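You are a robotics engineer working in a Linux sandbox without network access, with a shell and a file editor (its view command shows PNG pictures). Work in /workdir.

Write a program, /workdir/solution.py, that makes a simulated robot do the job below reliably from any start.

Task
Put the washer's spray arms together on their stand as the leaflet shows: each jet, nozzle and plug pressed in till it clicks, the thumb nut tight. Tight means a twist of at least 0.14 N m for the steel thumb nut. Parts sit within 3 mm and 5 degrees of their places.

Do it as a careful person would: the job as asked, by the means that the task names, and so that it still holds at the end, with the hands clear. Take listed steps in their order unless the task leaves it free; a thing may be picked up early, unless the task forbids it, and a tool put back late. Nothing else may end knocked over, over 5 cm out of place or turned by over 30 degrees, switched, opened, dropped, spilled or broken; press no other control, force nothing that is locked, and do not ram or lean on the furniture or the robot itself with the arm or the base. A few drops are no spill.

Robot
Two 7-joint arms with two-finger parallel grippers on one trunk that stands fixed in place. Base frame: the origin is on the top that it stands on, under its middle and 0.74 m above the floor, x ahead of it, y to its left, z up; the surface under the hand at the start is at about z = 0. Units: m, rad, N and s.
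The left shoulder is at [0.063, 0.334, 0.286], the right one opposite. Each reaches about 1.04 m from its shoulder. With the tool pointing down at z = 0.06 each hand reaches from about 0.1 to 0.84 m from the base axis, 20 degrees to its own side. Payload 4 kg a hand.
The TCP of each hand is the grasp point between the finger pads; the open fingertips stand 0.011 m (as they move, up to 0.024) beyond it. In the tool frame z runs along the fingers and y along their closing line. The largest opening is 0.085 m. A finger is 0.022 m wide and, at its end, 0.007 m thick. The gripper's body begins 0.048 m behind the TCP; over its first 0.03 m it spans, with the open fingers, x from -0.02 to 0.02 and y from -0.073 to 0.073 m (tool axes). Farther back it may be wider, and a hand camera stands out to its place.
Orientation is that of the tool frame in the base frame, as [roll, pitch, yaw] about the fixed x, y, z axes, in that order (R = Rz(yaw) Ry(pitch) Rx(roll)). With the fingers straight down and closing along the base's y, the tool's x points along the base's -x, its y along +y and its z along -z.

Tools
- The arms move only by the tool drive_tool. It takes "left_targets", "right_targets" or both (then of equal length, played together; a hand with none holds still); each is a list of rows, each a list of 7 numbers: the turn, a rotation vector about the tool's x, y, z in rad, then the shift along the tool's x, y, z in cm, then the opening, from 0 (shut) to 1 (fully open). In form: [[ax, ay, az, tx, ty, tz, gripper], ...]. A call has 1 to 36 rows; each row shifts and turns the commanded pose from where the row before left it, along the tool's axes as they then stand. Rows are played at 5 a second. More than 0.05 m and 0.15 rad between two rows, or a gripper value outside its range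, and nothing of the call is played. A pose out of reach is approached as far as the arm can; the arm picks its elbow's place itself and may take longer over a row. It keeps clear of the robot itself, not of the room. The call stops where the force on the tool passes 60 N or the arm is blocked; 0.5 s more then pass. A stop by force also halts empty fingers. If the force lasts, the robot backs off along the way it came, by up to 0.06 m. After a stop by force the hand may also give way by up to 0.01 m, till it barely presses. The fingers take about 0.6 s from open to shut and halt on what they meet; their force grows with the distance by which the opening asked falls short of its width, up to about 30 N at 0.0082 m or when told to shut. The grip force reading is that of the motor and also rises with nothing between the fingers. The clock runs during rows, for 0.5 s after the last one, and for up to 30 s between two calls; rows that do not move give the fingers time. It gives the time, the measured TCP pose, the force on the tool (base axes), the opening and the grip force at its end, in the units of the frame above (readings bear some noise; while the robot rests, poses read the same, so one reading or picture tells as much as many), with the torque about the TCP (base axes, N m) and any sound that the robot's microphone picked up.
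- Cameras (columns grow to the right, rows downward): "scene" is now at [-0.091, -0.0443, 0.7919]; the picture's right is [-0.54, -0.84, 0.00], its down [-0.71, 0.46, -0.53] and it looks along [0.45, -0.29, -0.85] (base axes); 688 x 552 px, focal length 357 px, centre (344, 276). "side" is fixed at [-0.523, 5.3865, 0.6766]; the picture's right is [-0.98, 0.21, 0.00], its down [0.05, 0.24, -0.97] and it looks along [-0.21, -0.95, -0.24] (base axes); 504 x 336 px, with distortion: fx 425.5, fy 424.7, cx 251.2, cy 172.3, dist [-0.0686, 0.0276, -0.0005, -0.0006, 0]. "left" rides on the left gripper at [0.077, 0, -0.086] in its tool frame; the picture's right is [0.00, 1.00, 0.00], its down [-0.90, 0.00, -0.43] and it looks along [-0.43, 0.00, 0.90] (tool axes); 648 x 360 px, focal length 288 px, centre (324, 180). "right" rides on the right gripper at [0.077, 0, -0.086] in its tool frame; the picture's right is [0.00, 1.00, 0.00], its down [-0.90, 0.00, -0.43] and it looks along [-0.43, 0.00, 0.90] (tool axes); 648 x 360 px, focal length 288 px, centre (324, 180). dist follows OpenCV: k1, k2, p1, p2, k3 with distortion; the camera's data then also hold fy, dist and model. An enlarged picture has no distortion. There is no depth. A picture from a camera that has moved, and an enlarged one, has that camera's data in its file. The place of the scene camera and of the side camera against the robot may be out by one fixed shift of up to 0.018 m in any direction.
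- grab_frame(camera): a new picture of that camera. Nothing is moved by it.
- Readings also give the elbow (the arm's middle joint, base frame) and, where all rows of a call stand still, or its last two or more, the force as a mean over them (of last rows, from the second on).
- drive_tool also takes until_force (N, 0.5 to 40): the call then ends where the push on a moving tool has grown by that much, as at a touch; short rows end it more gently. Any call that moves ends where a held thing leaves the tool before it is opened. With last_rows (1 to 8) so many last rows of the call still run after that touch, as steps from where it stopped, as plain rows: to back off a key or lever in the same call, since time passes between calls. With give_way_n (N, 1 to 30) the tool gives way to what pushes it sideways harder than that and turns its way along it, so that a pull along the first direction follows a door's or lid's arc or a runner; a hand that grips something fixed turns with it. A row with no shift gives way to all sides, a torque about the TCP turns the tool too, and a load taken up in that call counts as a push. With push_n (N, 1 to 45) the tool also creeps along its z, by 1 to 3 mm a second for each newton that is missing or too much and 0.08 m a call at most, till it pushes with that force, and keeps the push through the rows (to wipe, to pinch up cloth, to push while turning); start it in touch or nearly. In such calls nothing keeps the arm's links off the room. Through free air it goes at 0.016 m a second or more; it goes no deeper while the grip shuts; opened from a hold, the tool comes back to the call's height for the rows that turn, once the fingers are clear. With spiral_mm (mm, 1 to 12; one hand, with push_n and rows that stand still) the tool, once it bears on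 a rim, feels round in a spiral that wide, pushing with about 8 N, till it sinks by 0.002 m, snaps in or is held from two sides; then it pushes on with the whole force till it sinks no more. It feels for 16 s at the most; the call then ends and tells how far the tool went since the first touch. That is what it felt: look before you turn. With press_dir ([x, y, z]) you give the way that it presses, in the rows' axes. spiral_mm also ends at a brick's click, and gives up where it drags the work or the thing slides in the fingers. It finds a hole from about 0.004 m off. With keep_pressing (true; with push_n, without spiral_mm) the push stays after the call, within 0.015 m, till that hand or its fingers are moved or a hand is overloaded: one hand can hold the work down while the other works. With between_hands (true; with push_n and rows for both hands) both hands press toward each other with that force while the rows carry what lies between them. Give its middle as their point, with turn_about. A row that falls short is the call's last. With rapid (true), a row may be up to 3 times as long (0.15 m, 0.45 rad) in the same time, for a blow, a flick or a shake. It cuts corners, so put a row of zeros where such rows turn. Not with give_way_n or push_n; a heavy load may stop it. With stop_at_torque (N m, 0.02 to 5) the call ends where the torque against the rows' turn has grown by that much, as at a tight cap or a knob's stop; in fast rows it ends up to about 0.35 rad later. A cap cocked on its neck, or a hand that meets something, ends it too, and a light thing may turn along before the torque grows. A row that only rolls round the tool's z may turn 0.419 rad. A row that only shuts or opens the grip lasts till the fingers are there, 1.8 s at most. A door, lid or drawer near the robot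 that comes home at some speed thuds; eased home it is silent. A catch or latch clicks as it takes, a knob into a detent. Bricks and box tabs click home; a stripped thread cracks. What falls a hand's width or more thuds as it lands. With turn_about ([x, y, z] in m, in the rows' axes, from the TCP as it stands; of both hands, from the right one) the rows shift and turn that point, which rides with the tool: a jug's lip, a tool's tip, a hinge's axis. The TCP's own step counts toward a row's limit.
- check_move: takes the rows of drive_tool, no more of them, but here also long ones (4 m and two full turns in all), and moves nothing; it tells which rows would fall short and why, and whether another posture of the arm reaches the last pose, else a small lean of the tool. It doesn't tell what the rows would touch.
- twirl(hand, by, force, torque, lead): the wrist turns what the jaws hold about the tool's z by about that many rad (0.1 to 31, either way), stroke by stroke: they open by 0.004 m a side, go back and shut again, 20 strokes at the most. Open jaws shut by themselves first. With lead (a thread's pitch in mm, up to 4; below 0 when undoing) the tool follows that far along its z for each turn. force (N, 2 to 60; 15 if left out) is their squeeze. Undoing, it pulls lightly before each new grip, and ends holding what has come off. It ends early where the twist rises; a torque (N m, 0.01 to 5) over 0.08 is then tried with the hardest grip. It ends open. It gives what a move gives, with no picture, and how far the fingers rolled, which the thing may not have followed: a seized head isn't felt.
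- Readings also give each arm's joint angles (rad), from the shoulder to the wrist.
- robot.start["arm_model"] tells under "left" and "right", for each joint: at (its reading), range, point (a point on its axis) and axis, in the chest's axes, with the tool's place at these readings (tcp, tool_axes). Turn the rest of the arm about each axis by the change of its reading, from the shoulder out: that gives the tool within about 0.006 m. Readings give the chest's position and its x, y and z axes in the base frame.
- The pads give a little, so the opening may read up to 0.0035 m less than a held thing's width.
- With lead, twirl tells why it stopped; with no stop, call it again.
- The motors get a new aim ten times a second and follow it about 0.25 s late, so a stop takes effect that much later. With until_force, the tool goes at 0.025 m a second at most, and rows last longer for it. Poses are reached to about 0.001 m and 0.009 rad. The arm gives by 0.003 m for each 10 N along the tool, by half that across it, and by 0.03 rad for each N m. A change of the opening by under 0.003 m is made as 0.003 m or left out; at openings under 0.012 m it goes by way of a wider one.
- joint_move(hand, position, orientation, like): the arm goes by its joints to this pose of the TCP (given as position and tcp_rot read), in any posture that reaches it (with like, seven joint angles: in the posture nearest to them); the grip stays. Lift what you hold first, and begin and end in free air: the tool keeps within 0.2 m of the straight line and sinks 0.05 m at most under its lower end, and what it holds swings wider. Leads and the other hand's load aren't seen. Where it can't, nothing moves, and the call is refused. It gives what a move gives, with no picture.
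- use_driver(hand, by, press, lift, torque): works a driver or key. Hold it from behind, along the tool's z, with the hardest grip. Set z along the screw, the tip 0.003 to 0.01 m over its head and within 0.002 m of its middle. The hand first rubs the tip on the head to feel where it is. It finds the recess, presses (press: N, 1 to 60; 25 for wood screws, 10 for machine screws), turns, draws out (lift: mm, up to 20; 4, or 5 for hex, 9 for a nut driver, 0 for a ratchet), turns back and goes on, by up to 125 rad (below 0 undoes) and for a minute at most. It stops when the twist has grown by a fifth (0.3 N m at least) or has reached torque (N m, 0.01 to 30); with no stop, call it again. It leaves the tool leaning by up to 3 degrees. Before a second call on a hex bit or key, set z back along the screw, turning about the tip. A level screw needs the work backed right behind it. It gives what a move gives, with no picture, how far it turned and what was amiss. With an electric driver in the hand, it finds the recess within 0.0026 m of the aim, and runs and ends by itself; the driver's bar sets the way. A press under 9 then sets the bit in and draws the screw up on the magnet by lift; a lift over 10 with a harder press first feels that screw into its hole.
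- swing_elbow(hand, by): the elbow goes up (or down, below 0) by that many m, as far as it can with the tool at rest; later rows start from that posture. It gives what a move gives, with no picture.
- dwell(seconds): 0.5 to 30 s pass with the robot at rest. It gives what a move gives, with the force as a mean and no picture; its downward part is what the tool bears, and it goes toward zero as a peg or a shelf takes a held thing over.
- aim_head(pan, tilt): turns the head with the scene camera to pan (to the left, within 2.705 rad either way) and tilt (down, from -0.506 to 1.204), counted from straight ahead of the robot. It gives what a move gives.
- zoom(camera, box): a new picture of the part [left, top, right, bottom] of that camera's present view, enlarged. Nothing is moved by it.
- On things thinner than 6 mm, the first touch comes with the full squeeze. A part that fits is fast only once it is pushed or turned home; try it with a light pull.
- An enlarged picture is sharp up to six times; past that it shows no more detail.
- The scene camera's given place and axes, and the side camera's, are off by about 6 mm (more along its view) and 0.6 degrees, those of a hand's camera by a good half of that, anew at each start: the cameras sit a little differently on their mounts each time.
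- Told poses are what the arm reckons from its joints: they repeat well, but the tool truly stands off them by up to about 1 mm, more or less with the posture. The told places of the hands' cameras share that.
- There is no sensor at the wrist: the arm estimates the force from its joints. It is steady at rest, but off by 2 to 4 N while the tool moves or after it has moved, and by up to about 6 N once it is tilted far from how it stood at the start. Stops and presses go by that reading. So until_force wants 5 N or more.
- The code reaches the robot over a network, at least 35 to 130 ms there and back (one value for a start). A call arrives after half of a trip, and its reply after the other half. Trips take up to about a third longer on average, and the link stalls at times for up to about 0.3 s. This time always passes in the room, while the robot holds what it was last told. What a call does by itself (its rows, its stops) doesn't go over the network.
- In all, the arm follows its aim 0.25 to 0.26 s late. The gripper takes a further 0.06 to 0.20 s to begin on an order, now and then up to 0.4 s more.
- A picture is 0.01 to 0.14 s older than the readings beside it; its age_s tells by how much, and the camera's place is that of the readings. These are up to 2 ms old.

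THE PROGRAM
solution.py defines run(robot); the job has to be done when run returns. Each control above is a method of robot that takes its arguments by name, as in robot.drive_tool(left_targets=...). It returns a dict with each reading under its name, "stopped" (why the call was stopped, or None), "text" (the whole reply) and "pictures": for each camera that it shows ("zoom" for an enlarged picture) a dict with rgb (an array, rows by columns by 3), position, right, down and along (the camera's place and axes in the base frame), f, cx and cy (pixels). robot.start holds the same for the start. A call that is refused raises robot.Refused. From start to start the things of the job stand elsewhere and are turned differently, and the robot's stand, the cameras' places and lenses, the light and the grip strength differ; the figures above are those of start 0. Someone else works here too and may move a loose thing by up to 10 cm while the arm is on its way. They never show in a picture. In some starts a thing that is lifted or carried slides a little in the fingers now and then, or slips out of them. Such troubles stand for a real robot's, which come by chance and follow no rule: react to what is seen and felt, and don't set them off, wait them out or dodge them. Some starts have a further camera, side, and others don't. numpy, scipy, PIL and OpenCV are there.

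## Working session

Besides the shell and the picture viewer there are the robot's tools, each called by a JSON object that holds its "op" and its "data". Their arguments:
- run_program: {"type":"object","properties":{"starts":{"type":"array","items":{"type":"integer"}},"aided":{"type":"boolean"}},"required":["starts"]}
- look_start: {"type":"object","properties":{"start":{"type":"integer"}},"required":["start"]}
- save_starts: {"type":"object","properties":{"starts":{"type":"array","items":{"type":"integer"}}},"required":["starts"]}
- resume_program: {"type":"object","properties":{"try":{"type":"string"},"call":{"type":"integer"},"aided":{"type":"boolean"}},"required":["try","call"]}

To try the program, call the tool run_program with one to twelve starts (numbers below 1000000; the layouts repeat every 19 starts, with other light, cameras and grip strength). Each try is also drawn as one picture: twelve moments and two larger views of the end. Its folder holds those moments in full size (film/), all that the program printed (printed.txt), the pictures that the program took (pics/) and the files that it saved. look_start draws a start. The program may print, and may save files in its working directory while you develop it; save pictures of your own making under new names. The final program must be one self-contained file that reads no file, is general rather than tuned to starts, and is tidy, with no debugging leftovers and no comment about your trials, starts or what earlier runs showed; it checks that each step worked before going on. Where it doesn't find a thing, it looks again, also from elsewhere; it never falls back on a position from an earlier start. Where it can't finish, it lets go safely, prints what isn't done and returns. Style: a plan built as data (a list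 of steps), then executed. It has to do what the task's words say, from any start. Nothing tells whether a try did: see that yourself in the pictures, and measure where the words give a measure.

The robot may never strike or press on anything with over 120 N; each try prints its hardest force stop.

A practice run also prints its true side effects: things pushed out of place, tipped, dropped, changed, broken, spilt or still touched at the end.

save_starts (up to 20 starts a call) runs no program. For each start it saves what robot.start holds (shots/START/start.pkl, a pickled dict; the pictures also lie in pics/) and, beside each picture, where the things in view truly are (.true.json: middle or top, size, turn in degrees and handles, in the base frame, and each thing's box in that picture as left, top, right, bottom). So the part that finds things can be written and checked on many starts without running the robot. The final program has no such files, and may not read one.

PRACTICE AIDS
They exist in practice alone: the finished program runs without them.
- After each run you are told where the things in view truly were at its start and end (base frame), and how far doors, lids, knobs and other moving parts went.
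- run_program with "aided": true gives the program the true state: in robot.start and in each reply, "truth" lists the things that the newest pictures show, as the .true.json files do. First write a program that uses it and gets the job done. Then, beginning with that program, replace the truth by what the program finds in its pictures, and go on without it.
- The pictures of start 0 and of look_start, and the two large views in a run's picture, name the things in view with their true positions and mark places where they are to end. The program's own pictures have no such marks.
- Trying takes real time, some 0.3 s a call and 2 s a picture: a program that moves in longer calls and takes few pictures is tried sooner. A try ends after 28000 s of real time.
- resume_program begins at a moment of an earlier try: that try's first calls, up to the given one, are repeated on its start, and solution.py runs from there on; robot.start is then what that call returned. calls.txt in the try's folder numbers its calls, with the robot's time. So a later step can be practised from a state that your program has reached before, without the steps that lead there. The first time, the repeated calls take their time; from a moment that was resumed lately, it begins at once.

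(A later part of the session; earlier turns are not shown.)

```bash
cd /workdir; cat src/62_grasps.py src/70_scout.py src/72_planner.py src/74_gauges.py
```

```text
# ---------------------------------------------------------------- ways of holding a part

YAWS = np.arange(24) * math.pi / 12
FINGER_GAP = 0.0012

# A grasp's style is the same for all that hold a part alike; it is None if the part cannot be fitted that way.
Grasp = namedtuple("Grasp", "cost pose width style")


def pinch(point, floor, yaw, lean, width, by_front=False):
    """The tool's pose with the pads' lowest corner at the height `floor`, and their middle (or their front edge)
    level with a point."""
    height, slope = point[2] - floor, max(math.tan(abs(lean)), 1e-6)
    back, front = -height * slope, min(height / slope, 2 * PAD_HALF_WIDTH / math.cos(lean) - height * slope)
    side, axes = math.copysign(1, lean), tool_axes(yaw, lean)
    corner = point - height * UP - side * (front if by_front else (back + front) / 2) * heading(yaw)
    return Pose(corner - axes @ (-side * PAD_HALF_WIDTH, 0.0, fingertip(width)), axes)


def bar_grasps(thing, level):
    kind, width = thing.kind, 2 * thing.kind.radius
    for yaw, offset, lean in itertools.product((thing.pose.yaw, thing.pose.yaw + math.pi),
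                                               (0.0, 0.01, -0.01, 0.02, -0.02, 0.03, -0.03, 0.05, -0.05, 0.08, -0.08),
                                               (0.0, 0.2, -0.2, 0.4, -0.4, 0.6)):
        if abs(offset) < 0.04 or kind is RINSE_ARM:
            point = (*thing.pose.p[:2], level + 0.65 * kind.height) + offset * heading(yaw)
            cost = (45 if kind is WASH_ARM else 20) * abs(offset) + 1.2 * abs(lean)
            yield Grasp(cost, pinch(point, level + 0.002, yaw, lean, width), width, (offset, lean))


def upright_grasps(thing, level):
    kind, width = thing.kind, 2 * thing.kind.radius
    floor = level + max(0.0015, kind.height - 0.012)
    point = np.array([*thing.middle[:2], (floor + 2 * (level + kind.height)) / 3])
    for yaw, lean in itertools.product(YAWS, (0.0, 0.25, -0.25, 0.5, -0.5, 0.65, 0.8, 1.0)):
        can_fit = kind.form == "washer" and (kind is not NUT or lean == 0)
        yield Grasp(abs(lean), pinch(point, floor, yaw, lean, width), width, (lean,) if can_fit else None)


def lying_grasps(thing, level):
    """Grasps across the barrel, from end to end, and for a peg those that leave its stem standing out."""
    kind, width, floor = thing.kind, 2 * thing.kind.radius, level + FINGER_GAP
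    stemward = math.atan2(-thing.axis[1], -thing.axis[0])

    def on_axis(z):
        return np.array([*thing.pose.out((0.0, 0.0, z))[:2], level + kind.radius])

    for side, lean in itertools.product((0.0, math.pi), (0.0, 0.3, -0.3, 0.55, -0.55, 0.8, 1.0)):
        pose = pinch(on_axis(kind.barrel / 2), floor, stemward + side, lean, width)
        yield Grasp(0.8 * abs(lean), pose, width, None)
    length = kind.height + kind.stem
    for side, lean in itertools.product((math.pi / 2, -math.pi / 2), (0.0, 0.3, -0.3, 0.6)):
        pose = pinch(on_axis(kind.height - length / 2), floor, stemward + side, lean, length)
        yield Grasp(0.5 + 0.8 * abs(lean), pose, length, None)
    for cost, lean in ((0.0, 0.9), (0.25, 1.02), (0.4, 0.78)) if kind.form == "peg" else ():
        yield Grasp(cost, pinch(on_axis(0.004), floor, stemward, lean, width, by_front=True), width, (lean,))


def grasps(thing, level):
    if thing.kind.form == "bar":
        return bar_grasps(thing, level)
    return lying_grasps(thing, level) if thing.is_lying else upright_grasps(thing, level)


def finger_foot(pose, width):
    """The height of the pads' lowest corner."""
    return min(pose.out((x, y, fingertip(width)))[2] for x in (-PAD_HALF_WIDTH, PAD_HALF_WIDTH)
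               for y in (-width / 2, width / 2))


def placing(held, width, goal, level):
    """The tool's pose that brings a held part to a goal, or as close over it as keeps the fingers above a level;
    and by how much that falls short."""
    pose = goal * held.pose.inverse()
    short = max(0.0, level + 0.0009 - finger_foot(pose, width))
    return pose.raised(short), short


def rolled(held, pose):
    """A lying part's pose, rolled about its axis so that the fingers that hold it point down as far as they can."""
    fingers, down = held.pose.R[2], -pose.R[2]
    return pose * flat_pose(0, 0, math.atan2(down[1], down[0]) - math.atan2(fingers[1], fingers[0]))
# ---------------------------------------------------------------- looking round

SURVEY_BOXES = ((0, 0, 396, 220), (252, 0, 648, 220))


class Scout:
    """Takes the hands' cameras over the bench, and notes what they show."""

    def __init__(self, bench, arms):
        self.bench, self.arms = bench, arms
        self.kinds = KINDS

    def outlooks(self, points, height, twist):
        """Poses in which a camera looks down from a height, each with its arm and the points that it would show."""
        pitch = height / 3.6
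        targets = np.unique(np.round(points[:, :2] / pitch), axis=0) * pitch
        fixed = self.bench.furniture() + [arm.foot for arm in self.arms]
        for arm in self.arms:
            for_hand, for_links = arm.obstacles(other_at=arm.other.home)
            for target, yaw in itertools.product(targets, twist + np.arange(8) * math.pi / 4):
                axes = tool_axes(yaw, 0.27)
                pose = Pose((*(target - 0.06 * height * heading(yaw)[:2]), height) - axes @ CAMERA_MOUNT.p, axes)
                if arm.ease(pose, for_links) > 0.3 and arm.hand_gap(pose, arm.opening, for_hand) > 0.02:
                    eye, (u, v) = pose.out(CAMERA_MOUNT.p), arm.frame_pixels(pose, points).T
                    shown = (np.abs(u - FRAME[0] / 2) < 260) & (v > 22) & (v < 198)
                    if shown.any():
                        shown[shown] = ~Solids(fixed + arm.link_solids(pose)).hide(eye, points[shown], 0.012)
                        yield arm, pose, shown

    def views_of(self, points, height, twist=0.0, least=0.008):
        """Go from outlook to outlook, the most telling first, till the points are seen; yields the views of each."""
        outlooks, unseen = list(self.outlooks(points, height, twist)), np.ones(len(points), bool)

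        def worth(outlook):
            arm, pose, shown = outlook
            distance, angle = arm.pose.apart(pose)
            return np.sum(shown & unseen) / (1 + 0.4 * distance + 0.08 * angle + 0.3 * (not arm.other.is_parked))

        while outlooks:
            outlooks.sort(key=worth)
            arm, pose, shown = outlooks.pop()
            if np.sum(shown & unseen) <= least * len(points):
                return
            arm.take_turn()
            if not arm.travel(pose):
                outlooks = [o for o in outlooks if o[0] is not arm or not o[1].is_near(pose, 0.15, 0.4)]
                continue
            if not arm.is_calibrated and not arm.held:
                arm.calibrate()
            if arm.is_calibrated:
                unseen &= ~shown
                yield [arm.look(box) for box in SURVEY_BOXES]

    def area(self, low=WORK_AREA[0], high=WORK_AREA[1], cell=0.04):
        """Points spread over a part of the work place, but for those under the furniture."""
        points = self.bench.stand.out(Chart(np.add(low, cell / 2), high, cell).points(0.01).reshape(-1, 3))
        solids = Solids(self.bench.furniture() + [arm.foot for arm in self.arms])
        return points[(solids.distances(points).min(0) > 0) & self.bench.holds(points)]

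    def place_stand(self):
        """Measure the stand with a hand's camera. Tells whether that worked."""
        bench = self.bench
        for twist in (0.0, 0.4):
            for views in self.views_of(self.area(-PLATE_HALF, PLATE_HALF), 0.43, twist):
                starts = scan(STAND, [bench.stand], views, (0.036, 0.036, 0), 0.003, count=3)
                stand = best_fit(STAND, starts, views, freedom((0.01, 0.01, 0.0002), (0.0003, 0.0003, 0.03)))
                if stand.support > 0.3 and stand.seen > 0.6:
                    bench.stand = flat_pose(*stand.pose.p[:2], stand.pose.yaw)
                    return True
        return False

    def take_in(self, views, focus=None):
        for view in views:
            Survey(view, self.bench).take_in(self.kinds, focus)

    def survey(self, wanted):
        """Look over the work place; its rim only if parts are still missing."""
        for low, high in ((WORK_AREA[0] + 0.09, WORK_AREA[1] - 0.11), WORK_AREA):
            for views in self.views_of(self.area(low, high), 0.45, least=0.025):
                self.take_in(views)
            if all(len(self.bench.of_kind(kind)) >= wanted.count(kind) for kind in wanted):
                return

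    def search(self, kind, count=1, near=None):
        """Look round a place, or else everywhere, from other sides and closer by, till so many loose parts of a kind
        are known."""
        rounds = [(self.area(), 0.42, 0.4), (self.area(cell=0.03), 0.28, 0.0), (self.area(cell=0.03), 0.33, 0.4)]
        if near is not None:
            middle = self.bench.stand.into(near)[:2]
            rounds = [(self.area(middle - 0.14, middle + 0.14, 0.02), 0.36, 0.0)]
        for points, height, twist in rounds:
            for views in self.views_of(points, height, twist):
                self.take_in(views)
                if len(self.bench.of_kind(kind)) >= count:
                    return
# ---------------------------------------------------------------- choosing arms, grasps and poses

# The tool goes straight from `hover` to `pose` with the fingers at `opening`; from the hover its camera sees `watch`.
Move = namedtuple("Move", "cost arm pose hover opening watch thing grasp", defaults=((), None, None))


def seat_hover(seat):
    """How high over its seat a part is held to be lined up."""
    return seat.kind.stem + 0.008 if seat.kind.form == "peg" else SPINDLE_TOP + 0.02 - seat.pose.p[2]


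def held_by(move):
    """The thing that a move takes, in the tool's frame; a sleeve's upper end is the one toward the hand."""
    kind, pose = move.thing.kind, move.pose.inverse() * move.thing.pose
    is_upside_down = kind is SLEEVE and pose.R[2, 2] > 0
    return Thing(kind, pose * Pose((0.0, 0.0, kind.height), about_y(math.pi)) if is_upside_down else pose)


class Planner:
    """Ranks the moves that are possible on the bench as it is known now, with the other arm at home."""

    def __init__(self, bench, arms, shunned, extra=()):
        self.bench, self.arms, self.shunned, self.extra = bench, arms, shunned, list(extra)
        self.obstacles = {arm: arm.obstacles(extra, arm.other.home) for arm in arms}
        self.seat_costs = {}

    def journey(self, arm, pose):
        distance, angle = arm.pose.apart(pose)
        return 0.6 * min(distance, 0.3) + 0.25 * min(angle, 0.6) + 0.05 * angle + 0.4 * (not arm.other.is_parked)

    def strain(self, move):
        """What a move costs by its nearness to things and to the joints' ends; None if it cannot be made."""
        arm, (for_hand, for_links) = move.arm, self.obstacles[move.arm]
        ease = arm.ease(move.pose, for_links)
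        if ease < 0.06 or arm.hand_gap(move.pose, move.opening, for_hand) < 0.0003:
            return None
        ease, gap = min(ease, arm.ease(move.hover, for_links)), 0.005
        if ease < 0.06 or len(move.watch) and for_hand.hide(move.hover.out(arm.mount.p), move.watch).any():
            return None
        lifted = move.pose.shifted(0.005 * unit(move.hover.p - move.pose.p))
        for pose in [lifted] + straight(lifted, move.hover, 0.012):
            gap = min(gap, arm.hand_gap(pose, move.opening, for_hand))
            if gap < 0.0003:
                return None
        failures = sum(one.arm is arm and one.pose.is_near(move.pose, 0.02, 0.1) for one in self.shunned)
        return 3 * max(0.0, 0.4 - ease) + 200 * (0.005 - gap) + 1.5 * failures if failures < 3 else None

    def ranked(self, moves, strain=None):
        """The possible ones of the moves, the cheapest first; each is examined only when it may be next."""
        waiting = []
        for number, move in enumerate(sorted(moves, key=lambda move: move.cost)):
            while waiting and waiting[0][0] <= move.cost:
                yield heapq.heappop(waiting)[-1]
            extra = (strain or self.strain)(move)
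            if extra is not None:
                heapq.heappush(waiting, (move.cost + extra, number, move._replace(cost=move.cost + extra)))
        yield from (entry[-1] for entry in sorted(waiting))

    def best(self, moves, strain=None):
        return next(self.ranked(moves, strain), None)

    # fitting

    def seatings(self, arm, held, width, seat, from_here=True):
        """Moves that bring a held part to its seat."""
        kind, tool = seat.kind, held.pose.inverse()
        if kind is NUT and held.axis[2] > -0.98:
            return
        turns = (0.0, math.pi) if kind.form == "bar" else YAWS - yaw_and_lean(tool)[0] - seat.pose.yaw
        watch = seat.pose.out([0.004 * heading(a) + 0.0015 * UP for a in YAWS[::6]]) if kind.form == "peg" else ()
        for angle in turns:
            goal = seat.pose * flat_pose(0, 0, angle)
            pose, short = placing(held, width, goal.raised(0.25 * kind.stem), seat.pose.p[2])
            if short < (0.5 * kind.stem or 0.004):
                hover = (goal * tool).raised(seat_hover(seat))
                yield Move(self.journey(arm, hover) if from_here else 0.0, arm, pose, hover, width + 0.007, watch)

    def seat_cost(self, move, seat):
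        """What it costs to fit a part that was taken by this move; None if that cannot be done."""
        key = move.arm, move.grasp.style
        if key not in self.seat_costs:
            best = self.best(self.seatings(move.arm, held_by(move), move.grasp.width, seat, from_here=False))
            self.seat_costs[key] = best and best.cost
        return self.seat_costs[key]

    def presses(self, peg):
        """Moves that set the shut fingers on the head of a peg that stands in its hole."""
        top = peg.pose.out((0.0, 0.0, peg.kind.height))
        for arm, yaw, lean in itertools.product(self.arms, YAWS, (0.0, 0.35, -0.35, 0.7, -0.7)):
            axes = tool_axes(yaw, lean)
            tip = (-np.sign(lean) * (PAD_HALF_WIDTH - 0.001), 0.0, fingertip(0.0))
            pose = Pose(top + 0.002 * UP - axes @ tip, axes)
            hover = pose.raised(0.024)
            yield Move(self.journey(arm, hover) + 1.5 * abs(lean), arm, pose, hover, 0.0, [top + 0.002 * UP])

    # taking and laying down

    def picks(self, thing, to_fit, from_here=True):
        """Moves that take a thing: any, or those after which it can be fitted."""
        watch = [(*thing.middle[:2], thing.points[:, 2].max() + 0.001)]
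        rise = 0.09 if thing.kind.form == "bar" else 0.035
        for grasp in grasps(thing, self.bench.level_under(thing)):
            if grasp.style is None and to_fit:
                continue
            hovers = [(0.0, grasp.pose.raised(rise))]
            if grasp.pose.R[2, 2] > -0.95:
                hovers.append((0.3, grasp.pose.shifted(-(rise + 0.01) * grasp.pose.R[:, 2])))
            for arm, (slanted, hover), (narrow, gap) in itertools.product(self.arms, hovers, ((0.0, 0.012), (0.3, 0.007))):
                cost = grasp.cost + slanted + narrow + (self.journey(arm, hover) if from_here else 0.0)
                yield Move(cost, arm, grasp.pose, hover, grasp.width + gap, watch, thing, grasp)

    def direct_pick(self, things, seat, from_here=True):
        """The best move that takes one of the things in such a way that it can be fitted at once."""
        def strain(move):
            costs = [self.seat_cost(move, seat) if seat else 0.0]
            costs += [self.strain(move)] if costs[0] is not None else []
            return None if None in costs else sum(costs)

        return self.best([move for thing in things for move in self.picks(thing, True, from_here)], strain)

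    def berths(self, kind, seat, origin):
        """Free places on the table, each with the cost of going by it, where a part lies well to be fitted."""
        bench, goal = self.bench, (seat.pose if seat else self.bench.stand).p
        solids = Solids(bench.solids() + self.extra + [arm.foot for arm in self.arms])
        spots = bench.stand.out(Chart(WORK_AREA[0] + 0.1, WORK_AREA[1] - 0.1, 0.04).points(0.0).reshape(-1, 3))
        spots = spots[solids.distances(spots).min(0) > 0.045]
        detours = np.linalg.norm(spots - origin, axis=1) + 1.3 * np.linalg.norm(spots - goal, axis=1)
        found = []
        for index in np.argsort(detours):
            for angle in YAWS[::2] if kind.form != "washer" else (0.0,):
                lying = resting(kind, spots[index], heading(angle), 0.0)
                thing = Thing(kind, lying if kind.form == "peg" else flat_pose(*spots[index, :2], angle))
                if solids.clearance(thing.points) > 0.025 and bench.holds(thing.points, 0.05).all():
                    pick = self.direct_pick([thing], seat, from_here=False)
                    found += [(pick.cost + 2 * detours[index], thing)] if pick else []
            if len(found) > (25 if kind.form == "washer" else 90):
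                break
        return found

    def layings(self, arm, held, width, berths, start):
        """Moves that lay a held part down at one of the berths."""
        for cost, berth in berths:
            if held.kind.form == "washer":
                goals = [berth.pose * flat_pose(0, 0, angle) for angle in YAWS[::3]]
            else:
                goals = [rolled(held, berth.pose) if berth.is_lying else berth.pose]
            for goal in goals:
                pose, short = placing(held, width, goal.raised(0.0003), 0.0)
                if short < 0.003:
                    yield Move(cost + 0.15 * start.apart(pose)[1] + 300 * short, arm, pose, pose.raised(0.03),
                               width + 0.01, (), Thing(held.kind, goal))

    def shifting_pick(self, things, berths):
        """The best move that takes one of the things in such a way that it can be laid down at a berth."""
        for move in itertools.islice(self.ranked(move for thing in things for move in self.picks(thing, False)), 40):
            if self.best(self.layings(move.arm, held_by(move), move.grasp.width, berths, move.pose)):
                return move
        return None
# ---------------------------------------------------------------- measuring at the stand


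def measure_hold(arm, view):
    """How the held part truly lies between the fingers."""
    held = arm.held
    own = view.seen_from(arm.pose, Solids(finger_solids(arm.width) + palm_solids(arm.width)))
    pads = Pose((0.0, 0.0, fingertip(arm.width) - 0.008))
    pitches = np.linspace(-0.09, 0.09, 7) if held.kind.form == "bar" else np.linspace(-0.4, 0.4, 9)
    poses = [pads * Pose(R=about_y(pitch)) * pads.inverse() * held.pose for pitch in pitches]
    starts = [held.pose] + scan(held.kind.shape, poses, [own], (0.006, 0.0, 0.006), 0.0008, count=3)
    return best_fit(held.kind.shape, starts, [own], freedom((0.003, 0.0004, 0.003), (0.01, 0.1, 0.01)), prior=held.pose)


def measure_seat(bench, view, seat):
    """Where a view shows a seat: by the arm that has the hole, or by the stand and what sits on its spindle."""
    if seat.kind.form == "peg":
        marks = [thing for thing in bench.fitted if thing.kind.form == "bar"][-1:]
        twists = freedom((0.002, 0.002, 0.0008), (0.003, 0.003, 0.01))
    else:
        marks = [thing for thing in bench.fitted if thing.kind.form == "washer"][-1:]
        twists = freedom((0.002, 0.002, 0.0008), (0.002, 0.002, 0.005))
    frame = Pose(seat.pose.p)
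    shapes = [thing.kind.shape.at(frame.inverse() * thing.pose) for thing in marks]
    others = solids_of(thing for thing in bench.fitted + bench.loose if thing not in marks)
    if seat.kind.form == "peg":
        others += moved(STAND.solids, bench.stand)
    else:
        shapes.append(STAND.at(frame.inverse() * bench.stand))
    shape, screen = sum(shapes[1:], shapes[0]), Solids(others)
    starts = [frame] + scan(shape, [frame], [view], (0.004, 0.004, 0.0), 0.0008, screen, count=2)
    result = best_fit(shape, starts, [view], twists, screen, prior=frame)
    return result._replace(pose=result.pose * frame.inverse() * seat.pose)


def measure_seated(bench, view, seat, most):
    """A part on its spindle or in its hole, no more than `most` over its seat, and how high it stands over it."""
    covered = copy.copy(view)
    covered.screen = Solids(view.screen.members + seat.solids() + moved(seat.solids(), Pose(most * UP / 2)))
    shown = measure_seat(bench, covered, seat).pose
    screen = Solids(moved(STAND.solids, bench.stand) + solids_of(bench.fitted + bench.loose))
    starts = scan(seat.kind.shape, [shown.raised(most / 2)], [view], (0, 0, most / 2 + 0.001), 0.0006, screen, count=3)
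    result = best_fit(seat.kind.shape, starts, [view], freedom((0.0004, 0.0004, 0.002), (0.03, 0.03, 0.01)), screen)
    ends = [(side * seat.kind.half_length * (seat.kind.form == "bar"), 0.0, 0.0) for side in (1, -1)]
    return result, float(shown.into(result.pose.out(ends))[:, 2].max())
```

```bash
cd /workdir; cat src/80_fitter.py src/90_plan.py
```

```text
# ---------------------------------------------------------------- handling the parts

TOUCH = 8.0
NUT_TORQUE, NUT_PITCH = 0.25, 1.25


class Fitter:
    """Takes parts, lays them down, and fits them."""

    def __init__(self, bench, arms, scout):
        self.bench, self.arms, self.scout = bench, arms, scout
        self.shunned = []
        self.placed = None

    def planner(self, extra=()):
        return Planner(self.bench, self.arms, self.shunned, list(extra) + solids_of(filter(None, [self.placed])))

    @property
    def holder(self):
        return next((arm for arm in self.arms if arm.held), None)

    def approach(self, move, opening=None):
        """Go to a move's hover; a move to which there is no way is shunned from then on."""
        move.arm.take_turn()
        arrived = move.arm.travel(move.hover, move.pose, opening, solids_of(filter(None, [self.placed])))
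        if not arrived:
            self.shunned += [move] * 3
        return arrived

    def reach(self, choose, what):
        """Go to the hover of the best move to which there is a way."""
        for _ in range(8):
            move = choose()
            if move is None:
                break
            if self.approach(move, None if move.arm.held else move.opening):
                return move
        raise Setback(f"there is no way to {what}")

    # taking and laying down

    def fetch(self, choose, what):
        """Go to the part that `choose` names, look at it closely, and take it once the picture bears it out."""
        bench, fresh, looker = self.bench, [], None
        for _ in range(8):
            move = choose()
            if move is None:
                break
            arm, thing = move.arm, move.thing
            is_confirmed = thing in fresh and arm is looker and arm.pose.is_near(move.hover, 0.02, 0.45)
            if not self.approach(move, move.opening):
                continue
            if is_confirmed:
                return self.grip(move)
            before, looker = list(bench.loose), arm
            self.scout.take_in([arm.look_at(thing.points, 0.03)], thing)
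            fresh = [one for one in bench.loose if one not in before]
            count = sum(one.kind is thing.kind for one in before)
            if len(bench.of_kind(thing.kind)) < count:
                print(f"the {thing.kind.name} is not where it was: looking round")
                self.scout.search(thing.kind, count, thing.middle)
        raise Setback(f"there is no way to take {what}")

    def grip(self, move):
        arm, name = move.arm, move.thing.kind.name
        if arm.feel(move.pose, TOUCH) > 0.004:
            self.give_up(move, f"the fingers met something by the {name}")
        arm.set_grip(0.0)
        if not -0.0045 < arm.width - move.grasp.width < 0.003:
            arm.set_grip(move.opening)
            self.give_up(move, f"the fingers did not close on the {name}")
        arm.held, arm.opening = held_by(move), move.grasp.width
        self.bench.loose.remove(move.thing)
        arm.slide(move.pose.shifted(0.03 * unit(move.hover.p - move.pose.p)), 0.015)
        return arm

    def give_up(self, move, reason):
        self.shunned.append(move)
        move.arm.slide(move.hover)
        raise Setback(reason)

    def lay_down(self, arm, berths):
        def choose():
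            planner = self.planner()
            return planner.best(planner.layings(arm, arm.held, arm.opening, berths, arm.pose))

        move = self.reach(choose, f"lay down the {arm.held.kind.name}")
        arm.feel(move.pose, TOUCH)
        arm.held = None
        self.bench.loose.append(move.thing)
        arm.set_grip(move.opening)
        arm.slide(move.hover)

    def shift(self, kind, which, future=()):
        """Lay one of the parts that `which` lists at a free place."""
        berths = self.planner(future).berths(kind, None, which()[0].middle)
        self.lay_down(self.fetch(lambda: self.planner().shifting_pick(which(), berths), f"the {kind.name}"), berths)

    def take(self, seat):
        """Get a part for a seat into a hand that can fit it; by way of the table where it lies awkwardly."""
        bench, kind = self.bench, seat.kind

        @functools.lru_cache(maxsize=1)
        def berths():
            origin = self.holder.pose.p if self.holder else bench.of_kind(kind)[0].middle
            return self.planner().berths(kind, seat, origin)

        def choose():
            planner, things = self.planner(), bench.of_kind(kind)
            direct = planner.direct_pick(things, seat)
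            seat_costs = [cost for cost in planner.seat_costs.values() if cost is not None]
            if not things or direct and direct.cost < min(seat_costs) + (4.0 if kind.form == "bar" else 2.6):
                return direct
            return planner.shifting_pick(things, berths()) or direct

        for _ in range(4):
            if not self.holder and not bench.of_kind(kind):
                self.scout.search(kind)
                if not bench.of_kind(kind):
                    raise Setback(f"no {kind.name} is to be seen")
            arm, planner = self.holder or self.fetch(choose, f"a {kind.name}"), self.planner()
            if planner.best(planner.seatings(arm, arm.held, arm.opening, seat)):
                return arm
            self.lay_down(arm, berths())
        raise Setback(f"the {kind.name} cannot be held so that it fits")

    # fitting

    def line_up(self, arm, seat):
        """Bring the held part over its seat, till a picture of both shows it there. Gives the move that is left."""
        kind, error, is_seen = seat.kind, Pose(), False
        for _ in range(8):
            planner = self.planner()
            move = planner.best(planner.seatings(arm, arm.held, arm.opening, seat))
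            if move is None:
                break
            move = move._replace(pose=error * move.pose, hover=error * move.hover)
            is_lined_up = is_seen and arm.pose.is_near(move.hover, 0.002, 0.02 if kind.form == "bar" else 0.05)
            if not self.approach(move):
                continue
            if is_lined_up:
                return move
            mouth = seat.pose.p + UP * (0.0 if kind.form == "peg" else seat_hover(seat) - 0.04)
            view = arm.look_at(np.vstack([arm.pose.out(arm.held.points), mouth]), 0.009)
            hold = measure_hold(arm, view)
            if hold.support > 0.3:
                arm.held = Thing(kind, hold.pose)
            view.screen = arm.screen()
            shown = measure_seat(self.bench, view, seat)
            if shown.support > 0.25:
                turned = about_z(wrap(shown.pose.yaw - seat.pose.yaw) * (kind.form == "bar"))
                error = Pose(shown.pose.p, turned) * Pose(-seat.pose.p)
            is_seen = hold.support > 0.3 and shown.support > 0.25
            if not is_seen:
                self.shunned.append(move)
        raise Setback(f"the {kind.name} could not be lined up")

    def put(self, arm, seat):
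        """Bring the held part down into its hole or on the spindle, and let go of it."""
        kind = seat.kind
        for _ in range(3):
            move = self.line_up(arm, seat)
            if kind.form == "peg":
                arm.feel(move.pose, 11.0, 0.002)
            else:
                arm.slide(move.hover.raised(-0.015))
                arm.feel(move.pose, TOUCH + 2 * (kind is not NUT), 0.002 if kind is NUT else 0.005)
            height = (arm.measured().shifted(arm.drift) * arm.held.pose).p[2] - move.hover.out(arm.held.pose.p)[2] \
                + seat_hover(seat)
            if height < (kind.stem - 0.002 if kind.form == "peg" else 0.0135 if kind is NUT else 0.004):
                break
            arm.slide(move.hover)
        else:
            self.give_up(move, f"the {kind.name} does not go in")
        self.placed = Thing(kind, seat.pose.raised(max(height, 0.0)))
        if kind is NUT:
            self.tighten(arm)
        arm.held = None
        arm.set_grip(move.opening)
        arm.slide(move.hover if kind.form != "peg" else arm.pose.raised(0.025))
        return arm

    def tighten(self, arm):
        for _ in range(6):
            reply = arm.call("twirl", hand=arm.side, by=31.0, force=20.0, torque=NUT_TORQUE, lead=NUT_PITCH)
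            arm.resume()
            if reply["stopped"]:
                break

    def gauge(self, arm, seat, most):
        """Look at the placed part; gives how high it stands over its seat."""
        view = arm.look_at(np.vstack([seat.points, seat.points + most * UP]), 0.01)
        result, height = measure_seated(self.bench, view, seat, most)
        if result.support * min(1.0, result.seen / 0.3) < 0.35:
            return None
        self.placed = Thing(seat.kind, seat.pose.raised(max(height, 0.0)))
        self.shown = result.pose
        return height

    def press(self, seat, clicks):
        """Press the placed peg with the shut fingers till it clicks."""
        def choose():
            planner = self.planner()
            return planner.best(planner.presses(self.placed))

        move = self.reach(choose, f"press the {seat.kind.name}")
        arm, expected = move.arm, self.placed.pose.p
        height = self.gauge(arm, seat, seat.kind.stem + 0.002)
        if height is None:
            self.placed = None
            raise Setback(f"the {seat.kind.name} is not in its hole")
        touch = move.pose.shifted(self.shown.p - expected).raised(-0.002)
        arm.slide(touch.raised(0.003))
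        rest = arm.force[2]
        for depth in height + np.arange(0.004, 0.016, 0.0015):
            arm.slide(touch.raised(-depth), 0.002)
            if self.clicks > clicks or arm.force[2] - rest > 36:
                break
        arm.slide(touch.raised(0.026))
        return arm

    @property
    def clicks(self):
        return sum(arm.clicks for arm in self.arms)

    def fit_part(self, seat):
        kind = seat.kind
        if self.placed is None:
            arm = self.take(seat)
            self.clicks_before = self.clicks
            self.put(arm, seat)
        if kind.form == "peg":
            arm = self.press(seat, self.clicks_before)
        height = self.gauge(arm, seat, kind.stem + 0.002 if kind.form == "peg" else 0.016)
        if height is None:
            self.placed = None
            raise Setback(f"the {kind.name} is not in its place")
        if height > 0.002 or kind.form == "peg" and self.clicks == self.clicks_before:
            raise Setback(f"the {kind.name} is not home")
        self.placed = None
        self.bench.fitted.append(seat)

    def recover(self):
        arm = self.holder
        if arm and arm.width < 0.003:
            kind, place, arm.held = arm.held.kind, arm.pose.p, None
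            print(f"the {kind.name} has slipped from the fingers")
            self.scout.search(kind, len(self.bench.of_kind(kind)) + 1, place)

    def clear_stand(self, seats):
        """Move away the parts that the assembly would shut in."""
        for kind in KINDS[3:]:
            future = solids_of(seats[:max(n for n, seat in enumerate(seats) if seat.kind is kind)])

            def shut_in():
                planner, near = self.planner(future), Solids(future)
                things = [thing for thing in self.bench.of_kind(kind) if near.clearance(thing.points, enough=0.1) < 0.1]
                picks = [planner.direct_pick([thing], None, from_here=False) for thing in things]
                return [thing for thing, pick in zip(things, picks) if pick is None or pick.cost > 1.6]

            for _ in range(6):
                if not shut_in():
                    break
                try:
                    self.shift(kind, shut_in, solids_of(seats))
                except Setback as setback:
                    print(setback)
                    self.recover()
# ---------------------------------------------------------------- the job

# A part, and its seat in the stand's frame: x, y and z in mm, and its turn.
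Step = namedtuple("Step", "kind x y z yaw", defaults=(0.0,))

PLAN = [
    Step(RING, 0, 0, 24),
    Step(WASH_ARM, 0, 0, 34, math.pi / 2),
    *[Step(kind, 0, side * y, 52) for kind, y in ((BLUE_JET, 55), (BLUE_JET, 90), (ORANGE_JET, 122), (PLUG, 154))
      for side in (1, -1)],
    Step(SLEEVE, 0, 0, 58),
    Step(RINSE_ARM, 0, 0, 80),
    *[Step(NOZZLE, side * x, 0, 96) for x in (58, 106) for side in (1, -1)],
    Step(BUSH, 0, 0, 96),
    Step(NUT, 0, 0, 104),
]
ATTEMPTS = 5


def set_up(robot):
    """Find the stand, by looking round if need be; gives the fitter that works at it, or None."""
    readings = dict(robot.start)
    arms = [Arm(robot, side, readings) for side in ("left", "right")]
    picture = robot.start["pictures"]["scene"]
    for pan in (None, 0.0, -0.6, 0.6):
        if pan is not None:
            robot.aim_head(pan=pan, tilt=0.95)
            picture = robot.grab_frame(camera="scene")["pictures"]["scene"]
        screen = Solids([solid for arm in arms for solid in arm.body() + [arm.foot]])
        bench = find_bench(View(picture, told_pose(picture), screen))
        if bench is None:
            continue
        for arm, other in zip(arms, arms[::-1]):
            arm.bench, arm.other = bench, other
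            arm.choose_home()
        scout = Scout(bench, arms)
        if scout.place_stand():
            return Fitter(bench, arms, scout)
    return None


def carry_out(fitter, seat):
    for _ in range(ATTEMPTS):
        try:
            fitter.recover()
            fitter.fit_part(seat)
            return True
        except Setback as setback:
            print(setback)
    return False


def assemble(fitter):
    seats = [Thing(step.kind, fitter.bench.stand * flat_pose(step.x / 1000, step.y / 1000, step.yaw, step.z / 1000))
             for step in PLAN]
    fitter.clear_stand(seats)
    for seat in seats:
        if not carry_out(fitter, seat):
            break
    for arm in fitter.arms:
        arm.park()
    missing = [seat.kind.name for seat in seats if seat not in fitter.bench.fitted]
    print("Not done: " + ", ".join(missing) if missing else "The spray arms are put together.")


def run(robot):
    fitter = set_up(robot)
    if fitter is None:
        print("Not done: the stand was not found.")
        return
    fitter.scout.survey([step.kind for step in PLAN])
    assemble(fitter)
```

```bash
cd /workdir; cat dev/env.py dev/ed.py dev/hooks.py dev/mock.py dev/mockpatch.py dev/stop.py dev/mont.py
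```

```text
import glob,pickle,json,time,sys
from PIL import Image
for _f in sorted(glob.glob('/workdir/src/*.py')): exec(compile(open(_f).read(),_f,'exec'))
np.set_printoptions(precision=3,suppress=True,linewidth=170)
def start(s): return pickle.load(open(f'/workdir/shots/{s}/start.pkl','rb'))
def sheet(ims,cols,out='/workdir/pics/m.png'):
    h=max(i.shape[0] for i in ims);w=max(i.shape[1] for i in ims);W=np.zeros((h*((len(ims)+cols-1)//cols),w*cols,3),np.uint8)
    for k,i in enumerate(ims):
        if i.ndim==2:i=np.dstack([i]*3)
        W[k//cols*h:k//cols*h+i.shape[0],k%cols*w:k%cols*w+i.shape[1]]=np.clip(i,0,255)
    Image.fromarray(W).save(out)
def overlay(view,items,gain=1.5,up=1,crop=None):
    im=cv2.resize(np.clip(view.rgb*gain,0,255).astype(np.uint8),None,fx=up,fy=up,interpolation=cv2.INTER_CUBIC);allp=[]
    for it in items:
        shape,pose=it[:2];_,px,n,w,_=visible_edges(shape,pose,view,it[2] if len(it)>2 else None);allp.append(px)
        for (u,v),ww in zip((px+.5)*up-.5,w): im[int(round(v)),int(round(u))]=(255,0,255) if ww>.6 else (0,255,255)
    if crop:
        px=np.vstack(allp)*up;c=(px.min(0)+px.max(0))/2;x0=int(np.clip(c[0]-crop[0]/2,0,im.shape[1]-crop[0]));y0=int(np.clip(c[1]-crop[1]/2,0,im.shape[0]-crop[1]));im=im[y0:y0+crop[1],x0:x0+crop[0]]
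    return im
def residuals(shape,pose,view,screen=None,reach=3):
    pts,px,n,w,_=visible_edges(shape,pose,view,screen)
    if len(pts)<1: return pts,px,n,w,np.zeros(0),np.zeros(0)
    pl,st=edge_candidates(view,px,n,reach);m=st*np.exp(-.5*(pl/(.6*reach))**2);b=m.argmax(1);e=np.arange(len(b))
    return pts,px,n,w,pl[e,b],m[e,b]
def bundle(build,x0,sig,iters=(6,4,3,3,2,2),verbose=True,fsc=.5):
    """build(x)->[(shape,pose,view,screen)]; x: dict; sig: dict of prior sigmas. Point identity via nearest 3D match."""
    from scipy.spatial import cKDTree
    names=list(sig);x=dict(x0)
    for reach in iters:
        base=build(x);R=[residuals(*b,reach=reach) for b in base];J=[]
        for k in names:
            h=sig[k]*0.01;x2=dict(x);x2[k]+=h;col=[]
            for b,r in zip(build(x2),R):
                if len(r[0])==0: continue
                p2=b[1].out(b[0].edges(b[1].into(b[2].eye.p))[0]);d,i=cKDTree(p2).query(r[0]);dv=((b[2].pixels(p2[i])-r[1])*r[2]).sum(1)/0.01
                dv[d>0.0003]=0;col.append(dv)
            J.append(np.concatenate(col))
        J=np.array(J).T;res=np.concatenate([r[4] for r in R]);w0=np.concatenate([r[3]*r[5] for r in R]);st=np.array([(x[k]-x0[k])/sig[k] for k in names]);d=np.zeros(len(names))
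        for _ in range(5):
            w=w0/(1+((res-J@d)/max(fsc,reach*.25))**2)/.5**2*.3;H=J.T@(J*w[:,None])+np.eye(len(names));d=np.linalg.solve(H,J.T@(w*res)-st)
        for k,dd in zip(names,d): x[k]+=dd*sig[k]
    sd=np.sqrt(np.diag(np.linalg.inv(H)))
    if verbose: print(' '.join('%s=%.2f(%.2f)'%(k,x[k],s*sig[k]) for k,s in zip(names,sd) if k[0]!='_'),'| rms %.2f sup %.2f'%(np.sqrt(np.average((res-J@d)**2,weights=w)),w0.sum()/np.concatenate([r[3] for r in R]).sum()))
    return x
def P6(x,k): return Pose(np.array([x[k+c] for c in 'xyz'])/1000,turn(np.radians([x[k+c] for c in 'abc'])))
def add6(x,sig,k,sp,sr):
    for c in 'xyz': x[k+c]=0.;sig[k+c]=sp
    for c in 'abc': x[k+c]=0.;sig[k+c]=sr
class _U(pickle.Unpickler):
    def persistent_load(s,k): return None if k[0]=='none' else globals()[k[1]] if k[0]=='cls' else next(x for x in KINDS if x.name==k[1])
def states(run,tags=None):
    run=glob.glob(f'/workdir/runs/{run}*')[0]
    with open(run+'/states.pkl','rb') as f:
        while True:
            try: d=_U(f).load()
            except EOFError: return
            if tags is None or d['tag'] in tags: d['run']=run;yield d
def view_of(d):
    v=d['view'];rgb=np.array(Image.open(zooms(d['run'])[d['pic']]))
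    return View(dict(rgb=rgb,f=v.f,cx=v.centre[0]+.5,cy=v.centre[1]+.5),v.eye,v.screen)
def zooms(run): return sorted(glob.glob(glob.glob(run if run[0]=='/' else f'/workdir/runs/{run}*')[0]+'/pics/*_zoom.png'),key=lambda f:int(f.split('/')[-1].split('_')[0]))
def sub(p,a,b):
    s=open(p).read();assert a in s,(p,a);open(p,'w').write(s.replace(a,b))
def between(p,a,b,new):
    s=open(p).read();i=s.index(a);j=s.index(b,i) if b else len(s);open(p,'w').write(s[:i]+new+s[j:])
# development hooks: log and state dumps
import pickle, time, io, builtins, traceback, os
np.set_printoptions(precision=1, suppress=True, linewidth=200)
STOP_AT = None
class _G: n = 0; log = None; robot = None; arms = []; truth = None; fitter = None; clock = 0; t0 = 0; cpu = 0; pic = -1
def LOG(*a):
    builtins.print('#%d %.0fs' % (_G.n, _G.clock), *a, file=_G.log); _G.log.flush()
def print(*a):
    builtins.print('#%d' % _G.n, *a); LOG('!!', *a)
class _Proxy:
    def __init__(s, r): s.r = r; s.start = r.start; s.Refused = r.Refused
    def __getattr__(s, name):
        def f(**k):
            r = getattr(s.r, name)(**k); _G.n += 1; _G.clock = r.get('clock', _G.clock)
            if r.get('truth') is not None and r.get('pictures'): _G.truth = r['truth']
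            if name == 'zoom': _G.pic += 1
            ex = [l for l in r['text'].split('\n') if not any(l.startswith(p) for p in ('clock', 'left_', 'right_', 'chest', 'head', 'right joints', 'left joints'))]
            if name == 'check_move':
                if 'fall short' in r['text']: LOG('check', r['text'][:200])
            elif name != 'zoom' and (ex or name != 'drive_tool'): LOG('>>', name, {a: b for a, b in k.items() if 'targets' not in a}, ex)
            return r
        return f
class _P(pickle.Pickler):
    def persistent_id(s, o):
        if isinstance(o, Kind): return ('kind', o.name)
        if isinstance(o, type) and globals().get(o.__name__) is o and o.__name__ != 'Rotation': return ('cls', o.__name__)
        if isinstance(o, _Proxy) or isinstance(o, np.ndarray) and o.ndim == 3 and o.size > 100000: return ('none', 0)
def dump(tag, **state):
    with open('states.pkl', 'ab') as f: _P(f).dump(dict(tag=tag, n=_G.n, pic=_G.pic, truth=_G.truth, **state))
def bare(view):
    v = copy.copy(view); v.fields = {}; v.rgb = v.smooth = v.log = None; return v
def true_of(kind, p):
    T = [t for t in _G.truth or [] if t['name'].split()[-1] == kind.name.split()[-1] and (kind.form != 'bar' or kind.name in t['name'])]
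    if not T: return ''
    t = min(T, key=lambda t: np.linalg.norm(t['centre'] - p)); return 'true %s tilt %s yaw %s' % ((np.array(t['centre']) - p) * 1000, t['tilt'], t['yaw'])
def centre(kind, pose): return pose.out((0, 0, (kind.height + .006 * (kind is WASH_ARM) - kind.stem) / 2))
def wrap_(owner, name, after=None, before=None):
    old = owner[name] if isinstance(owner, dict) else getattr(owner, name)
    def new(*a, **k):
        if before: before(*a, **k)
        t = time.process_time(); r = old(*a, **k)
        if after: after(r, time.process_time() - t, *a, **k)
        return r
    if isinstance(owner, dict): owner[name] = new
    else: setattr(owner, name, new)
def pose_txt(p): y, l = yaw_and_lean(p); return '%s yaw %.0f lean %.0f' % (p.p * 1000, math.degrees(y), math.degrees(l))
def fit_txt(r): return 'sup %.2f seen %.2f sd %s' % (r.support, r.seen, np.sqrt(np.diag(r.doubt)[:3]) * 1000)
def _hold(r, t, arm, view):
    d = arm.held.pose.inverse() * r.pose; k = arm.held.kind
    LOG('  hold pic', _G.pic, fit_txt(r), 'moved', (r.pose.p - arm.held.pose.p) * 1000, np.degrees(turn_of(r.pose.R @ arm.held.pose.R.T)), true_of(k, centre(k, arm.pose * r.pose)))
    dump('hold', view=bare(view), arm=arm, result=r)
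def _seat(r, t, bench, view, seat):
    LOG('  seat pic', _G.pic, fit_txt(r), 'shift', (r.pose.p - seat.pose.p) * 1000, 'yaw %.2f' % math.degrees(wrap(r.pose.yaw - seat.pose.yaw)))
    dump('seat', view=bare(view), bench=bench, seat=seat, result=r)
def _seated(r, t, bench, view, seat, most):
    LOG('  seated pic', _G.pic, fit_txt(r[0]), 'height %.1f' % (1000 * r[1]), 'tilt %.1f' % math.degrees(math.acos(min(1, r[0].pose.R[2, 2]))), true_of(seat.kind, centre(seat.kind, seat.pose)))
    dump('seated', view=bare(view), bench=bench, seat=seat, most=most, result=r)
wrap_(globals(), 'measure_hold', _hold); wrap_(globals(), 'measure_seat', _seat); wrap_(globals(), 'measure_seated', _seated)
wrap_(globals(), 'camera_mount', lambda r, t, p: LOG('mount', (r[0].p - CAMERA_MOUNT.p) * 1000, 'sup %.2f' % r[1]))
def _take_in(s, kinds, focus=None): dump('survey', view=bare(s.view), bench=s.bench, focus=focus, kinds=kinds)
def _took(r, t, s, kinds, focus=None):
    extra = ''
    if focus:
        c = [x for x in s.bench.of_kind(focus.kind) if np.linalg.norm(x.middle - focus.middle) < .03]
        extra = ['m%.2f %s %s' % (x.merit, (x.middle - focus.middle) * 1000, true_of(x.kind, centre(x.kind, x.pose))) for x in c]
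    LOG('  survey pic', _G.pic, '%.1fs' % t, 'loose', len(s.bench.loose), 'boards', len(s.bench.boards), extra)
wrap_(Survey, 'take_in', _took, _take_in)
wrap_(Arm, 'travel', lambda r, t, a, goal, *x, **k: (t > 1.5 or not r or _G.far) and LOG(' travel', a.side, r, pose_txt(goal), '%.1fs' % t, 'droop %.0f' % (1000 * a.chain.droop(a.joints))), lambda a, goal, *x, **k: setattr(_G, 'far', not a.pose.is_near(goal, .02, .2)))
wrap_(Arm, 'feel', lambda r, t, a, goal, *x: LOG(' feel short %.1f' % (1000 * r), 'F', a.force, 'w %.1f' % (1000 * a.width)))
wrap_(Fitter, 'grip', lambda r, t, f, m: LOG(' gripped', m.thing.kind.name, m.grasp.style, 'cost %.2f' % m.cost, 'w %.1f' % (1000 * m.arm.width)))
wrap_(Fitter, 'lay_down', lambda r, t, f, a, b: LOG(' laid down', f.bench.stand.into(f.bench.loose[-1].middle) * 1000))
wrap_(Planner, 'berths', lambda r, t, *a: LOG(' berths', len(r), '%.1fs' % t))
def _step(f, seat):
    _G.fitter = f; LOG('STEP', seat.kind.name, f.bench.stand.into(seat.pose.p) * 1000, 'real %.0f cpu %.0f' % (time.time() - _G.t0, time.process_time()))
    dump('step', fitter=f, seat=seat)
    if STOP_AT is not None and len(f.bench.fitted) >= STOP_AT: raise SystemExit
wrap_(globals(), 'carry_out', None, _step)
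def _surveyed(r, t, s, wanted):
    b = s.bench; LOG('stand', b.stand.p * 1000, 'yaw %.2f' % math.degrees(b.stand.yaw), 'leaflet', b.leaflet.p * 1000)
    LOG('found', [(k.name.split()[-1], ['%.2f' % x.merit for x in b.of_kind(k)]) for k in KINDS]); dump('surveyed', scout=s)
    print('counts', [len(b.of_kind(k)) for k in KINDS], len(b.boards))
    if STOP_AT == -1:
        for a in s.arms: a.park()
        p = a.robot.start['pictures']['scene']; px = View(p, told_pose(p)).pixels((b.stand * b.leaflet).out(LEAFLET.creases[:, 0]))
        a.robot.zoom(camera='scene', box=[float(x) for x in (*np.maximum(px.min(0) - 5, 0), *(px.max(0) + 5))])
        raise SystemExit
wrap_(Scout, 'survey', _surveyed)
_run = run
def run(robot):
    _G.log = open('log.txt', 'w'); _G.t0 = time.time()
    try: _run(_Proxy(robot))
    except SystemExit: pass
    except Exception: LOG(traceback.format_exc()); raise
    finally: LOG('END real %.0f cpu %.0f' % (time.time() - _G.t0, time.process_time()))
"""Planner test: kinematic mock robot, perfect perception. usage: mock.py run-name..."""
exec(open('/workdir/dev/env.py').read())
import os,builtins
class Mock:
    class Refused(Exception): pass
    def __init__(s,arms):
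        s.arms={a.side:a for a in arms};s.q={a.side:a.joints for a in arms};s.cmd={a.side:a.aim for a in arms};s.w={a.side:a.width for a in arms};s.block={a.side:0 for a in arms};s.clock=0;s.start={};s.snap=False
    def lift(s,side,q,pose,n=2):
        c=s.arms[side].chain
        for _ in range(n):
            t,p,J=c.forward(q);null=np.linalg.svd(J)[2][-1];e=c.elbow_up(t)[0]
            if e is None: break
            d=[np.linalg.norm(c.forward(q+k*null)[1][3]-e) for k in(0,.04,-.04)];k=(0,.04,-.04)[int(np.argmin(d))]
            r=c.follow(q+k*null,pose) if k else None
            if r is None: break
            q=r[0]
        return q
    def play(s,side,rows):
        q,p=s.q[side],s.cmd[side]
        for r in rows:
            g=p*Pose(np.array(r[3:6])/100,turn(r[:3]))
            for m in straight(p,g):
                x=s.arms[side].chain.follow(q,m)
                if x is None: return None,None
                q=s.lift(side,x[0],m)
            p=g
        return q,p
    def reply(s,text=''):
        r=dict(stopped=None,text=text,clock=s.clock)
        for k in s.q: r.update({k+'_position':s.cmd[k].p,k+'_tcp_rot':Rotation.from_matrix(s.cmd[k].R).as_euler('xyz'),k+'_joint angles':s.q[k],k+'_gripper_width':s.w[k]})
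        return r
    def drive_tool(s,left_targets=None,right_targets=None,**k):
        side='left' if left_targets else 'right';rows=left_targets or right_targets
        for r in rows: assert np.linalg.norm(r[:3])<=.15 and np.linalg.norm(r[3:6])<=5,r
        q,p=s.play(side,rows);s.clock+=.2*len(rows)+.6
        if q is None: return s.reply('out of reach')
        s.q[side],s.cmd[side]=q,p;s.w[side]=max(rows[-1][6]*WIDEST,s.block[side])
        if rows[-1][6]*WIDEST>s.block[side]: s.block[side]=0
        return s.reply('heard: snap' if s.snap else '')
    def check_move(s,left_targets=None,right_targets=None):
        return s.reply('fall short' if s.play('left' if left_targets else 'right',left_targets or right_targets)[0] is None else '')
    def swing_elbow(s,hand,by): s.q[hand]=s.lift(hand,s.q[hand],s.cmd[hand],40);return s.reply()
    def twirl(s,**k): r=s.reply('tight');r['stopped']='tight';return r
exec(open('/workdir/dev/mockpatch.py').read())
for name in sys.argv[1:]:
    scout=next(states(name,['surveyed']))['scout'];arms=scout.arms;M=Mock(arms);scout=Scout(scout.bench,arms)
    for a in arms: a.robot=M;a.drift=np.zeros(3);a.clicks=0
    f=Fitter(scout.bench,arms,scout);T0=time.time();N=dict(stage=0,setback=0);print('==',name)
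    assemble(f)
    print('==',name,'fitted',len(f.bench.fitted),N,'clock %.0f cpu %.0f'%(M.clock,time.time()-T0),flush=True)
VERBOSE=os.environ.get('V')
def pose_txt(p): y,l=yaw_and_lean(p);return 'yaw %.0f lean %.0f'%(math.degrees(y),math.degrees(l))
class _V: screen=None
Arm.look=lambda s,box:_V()
def _ti(s,views,focus=None):
    if focus: s.bench.loose[s.bench.loose.index(focus)]=Thing(focus.kind,focus.pose)
Scout.take_in=_ti
measure_hold=lambda arm,view:Fit(arm.held.pose,1,1,None)
measure_seat=lambda b,v,seat:Fit(seat.pose,1,1,None)
def measure_seated(b,v,seat,most):
    h=0 if seat.kind.form!='peg' or M.snap else f.placed.pose.p[2]-seat.pose.p[2];M.snap=seat.kind.form=='peg' and not M.snap;return Fit(seat.pose.raised(h),1,1,None),h
_g=Fitter.grip
def _grip(s,m):
    M.block[m.arm.side]=m.grasp.width
    if VERBOSE: print('  grip',m.thing.kind.name,m.arm.side,s.bench.stand.into(m.thing.middle)[:2],pose_txt(m.pose),m.grasp.style,'cost %.2f'%m.cost,'t %.0f'%(time.time()-T0))
    return _g(s,m)
Fitter.grip=_grip
_l=Fitter.lay_down
def _ld(s,*a):
    _l(s,*a);N['stage']+=1
    if VERBOSE: print('    laid at',s.bench.stand.into(s.bench.loose[-1].middle)[:2],'t %.0f'%(time.time()-T0))
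Fitter.lay_down=_ld
_u=Fitter.line_up
def _lu(s,arm,seat):
    m=_u(s,arm,seat)
    if VERBOSE: print('    seat',s.bench.stand.into(seat.pose.p)[:2],pose_txt(m.pose),'cost %.2f'%m.cost,'depth %.1f'%(1000*(seat.kind.stem-((m.pose*arm.held.pose).p-seat.pose.p)[2])))
    return m
Fitter.line_up=_lu
_a=Fitter.approach
def _ap(s,m,*a):
    r=_a(s,m,*a)
    if not r: print('    no route',m.arm.side,m.hover.p,pose_txt(m.hover),'from',m.arm.pose.p,pose_txt(m.arm.pose),m.arm.joints)
    return r
Fitter.approach=_ap
STOP_AT = -1
import sys
from PIL import Image, ImageDraw
def mont(files,out,cols=2,scale=1.0,label=True):
    ims=[Image.open(f).convert('RGB') for f in files]
    ims=[m.resize((int(m.width*scale),int(m.height*scale)),Image.LANCZOS) for m in ims]
    w=max(m.width for m in ims);h=max(m.height for m in ims)
    W=Image.new('RGB',(w*cols,h*((len(ims)+cols-1)//cols)))
    for i,m in enumerate(ims):
        if label: ImageDraw.Draw(m).text((3,3),files[i].split('/')[-1],fill=(255,255,0))
        W.paste(m,((i%cols)*w,(i//cols)*h))
    W.save(out)
if __name__=='__main__':
    mont(sys.argv[4:],sys.argv[1],int(sys.argv[2]),float(sys.argv[3]))
```

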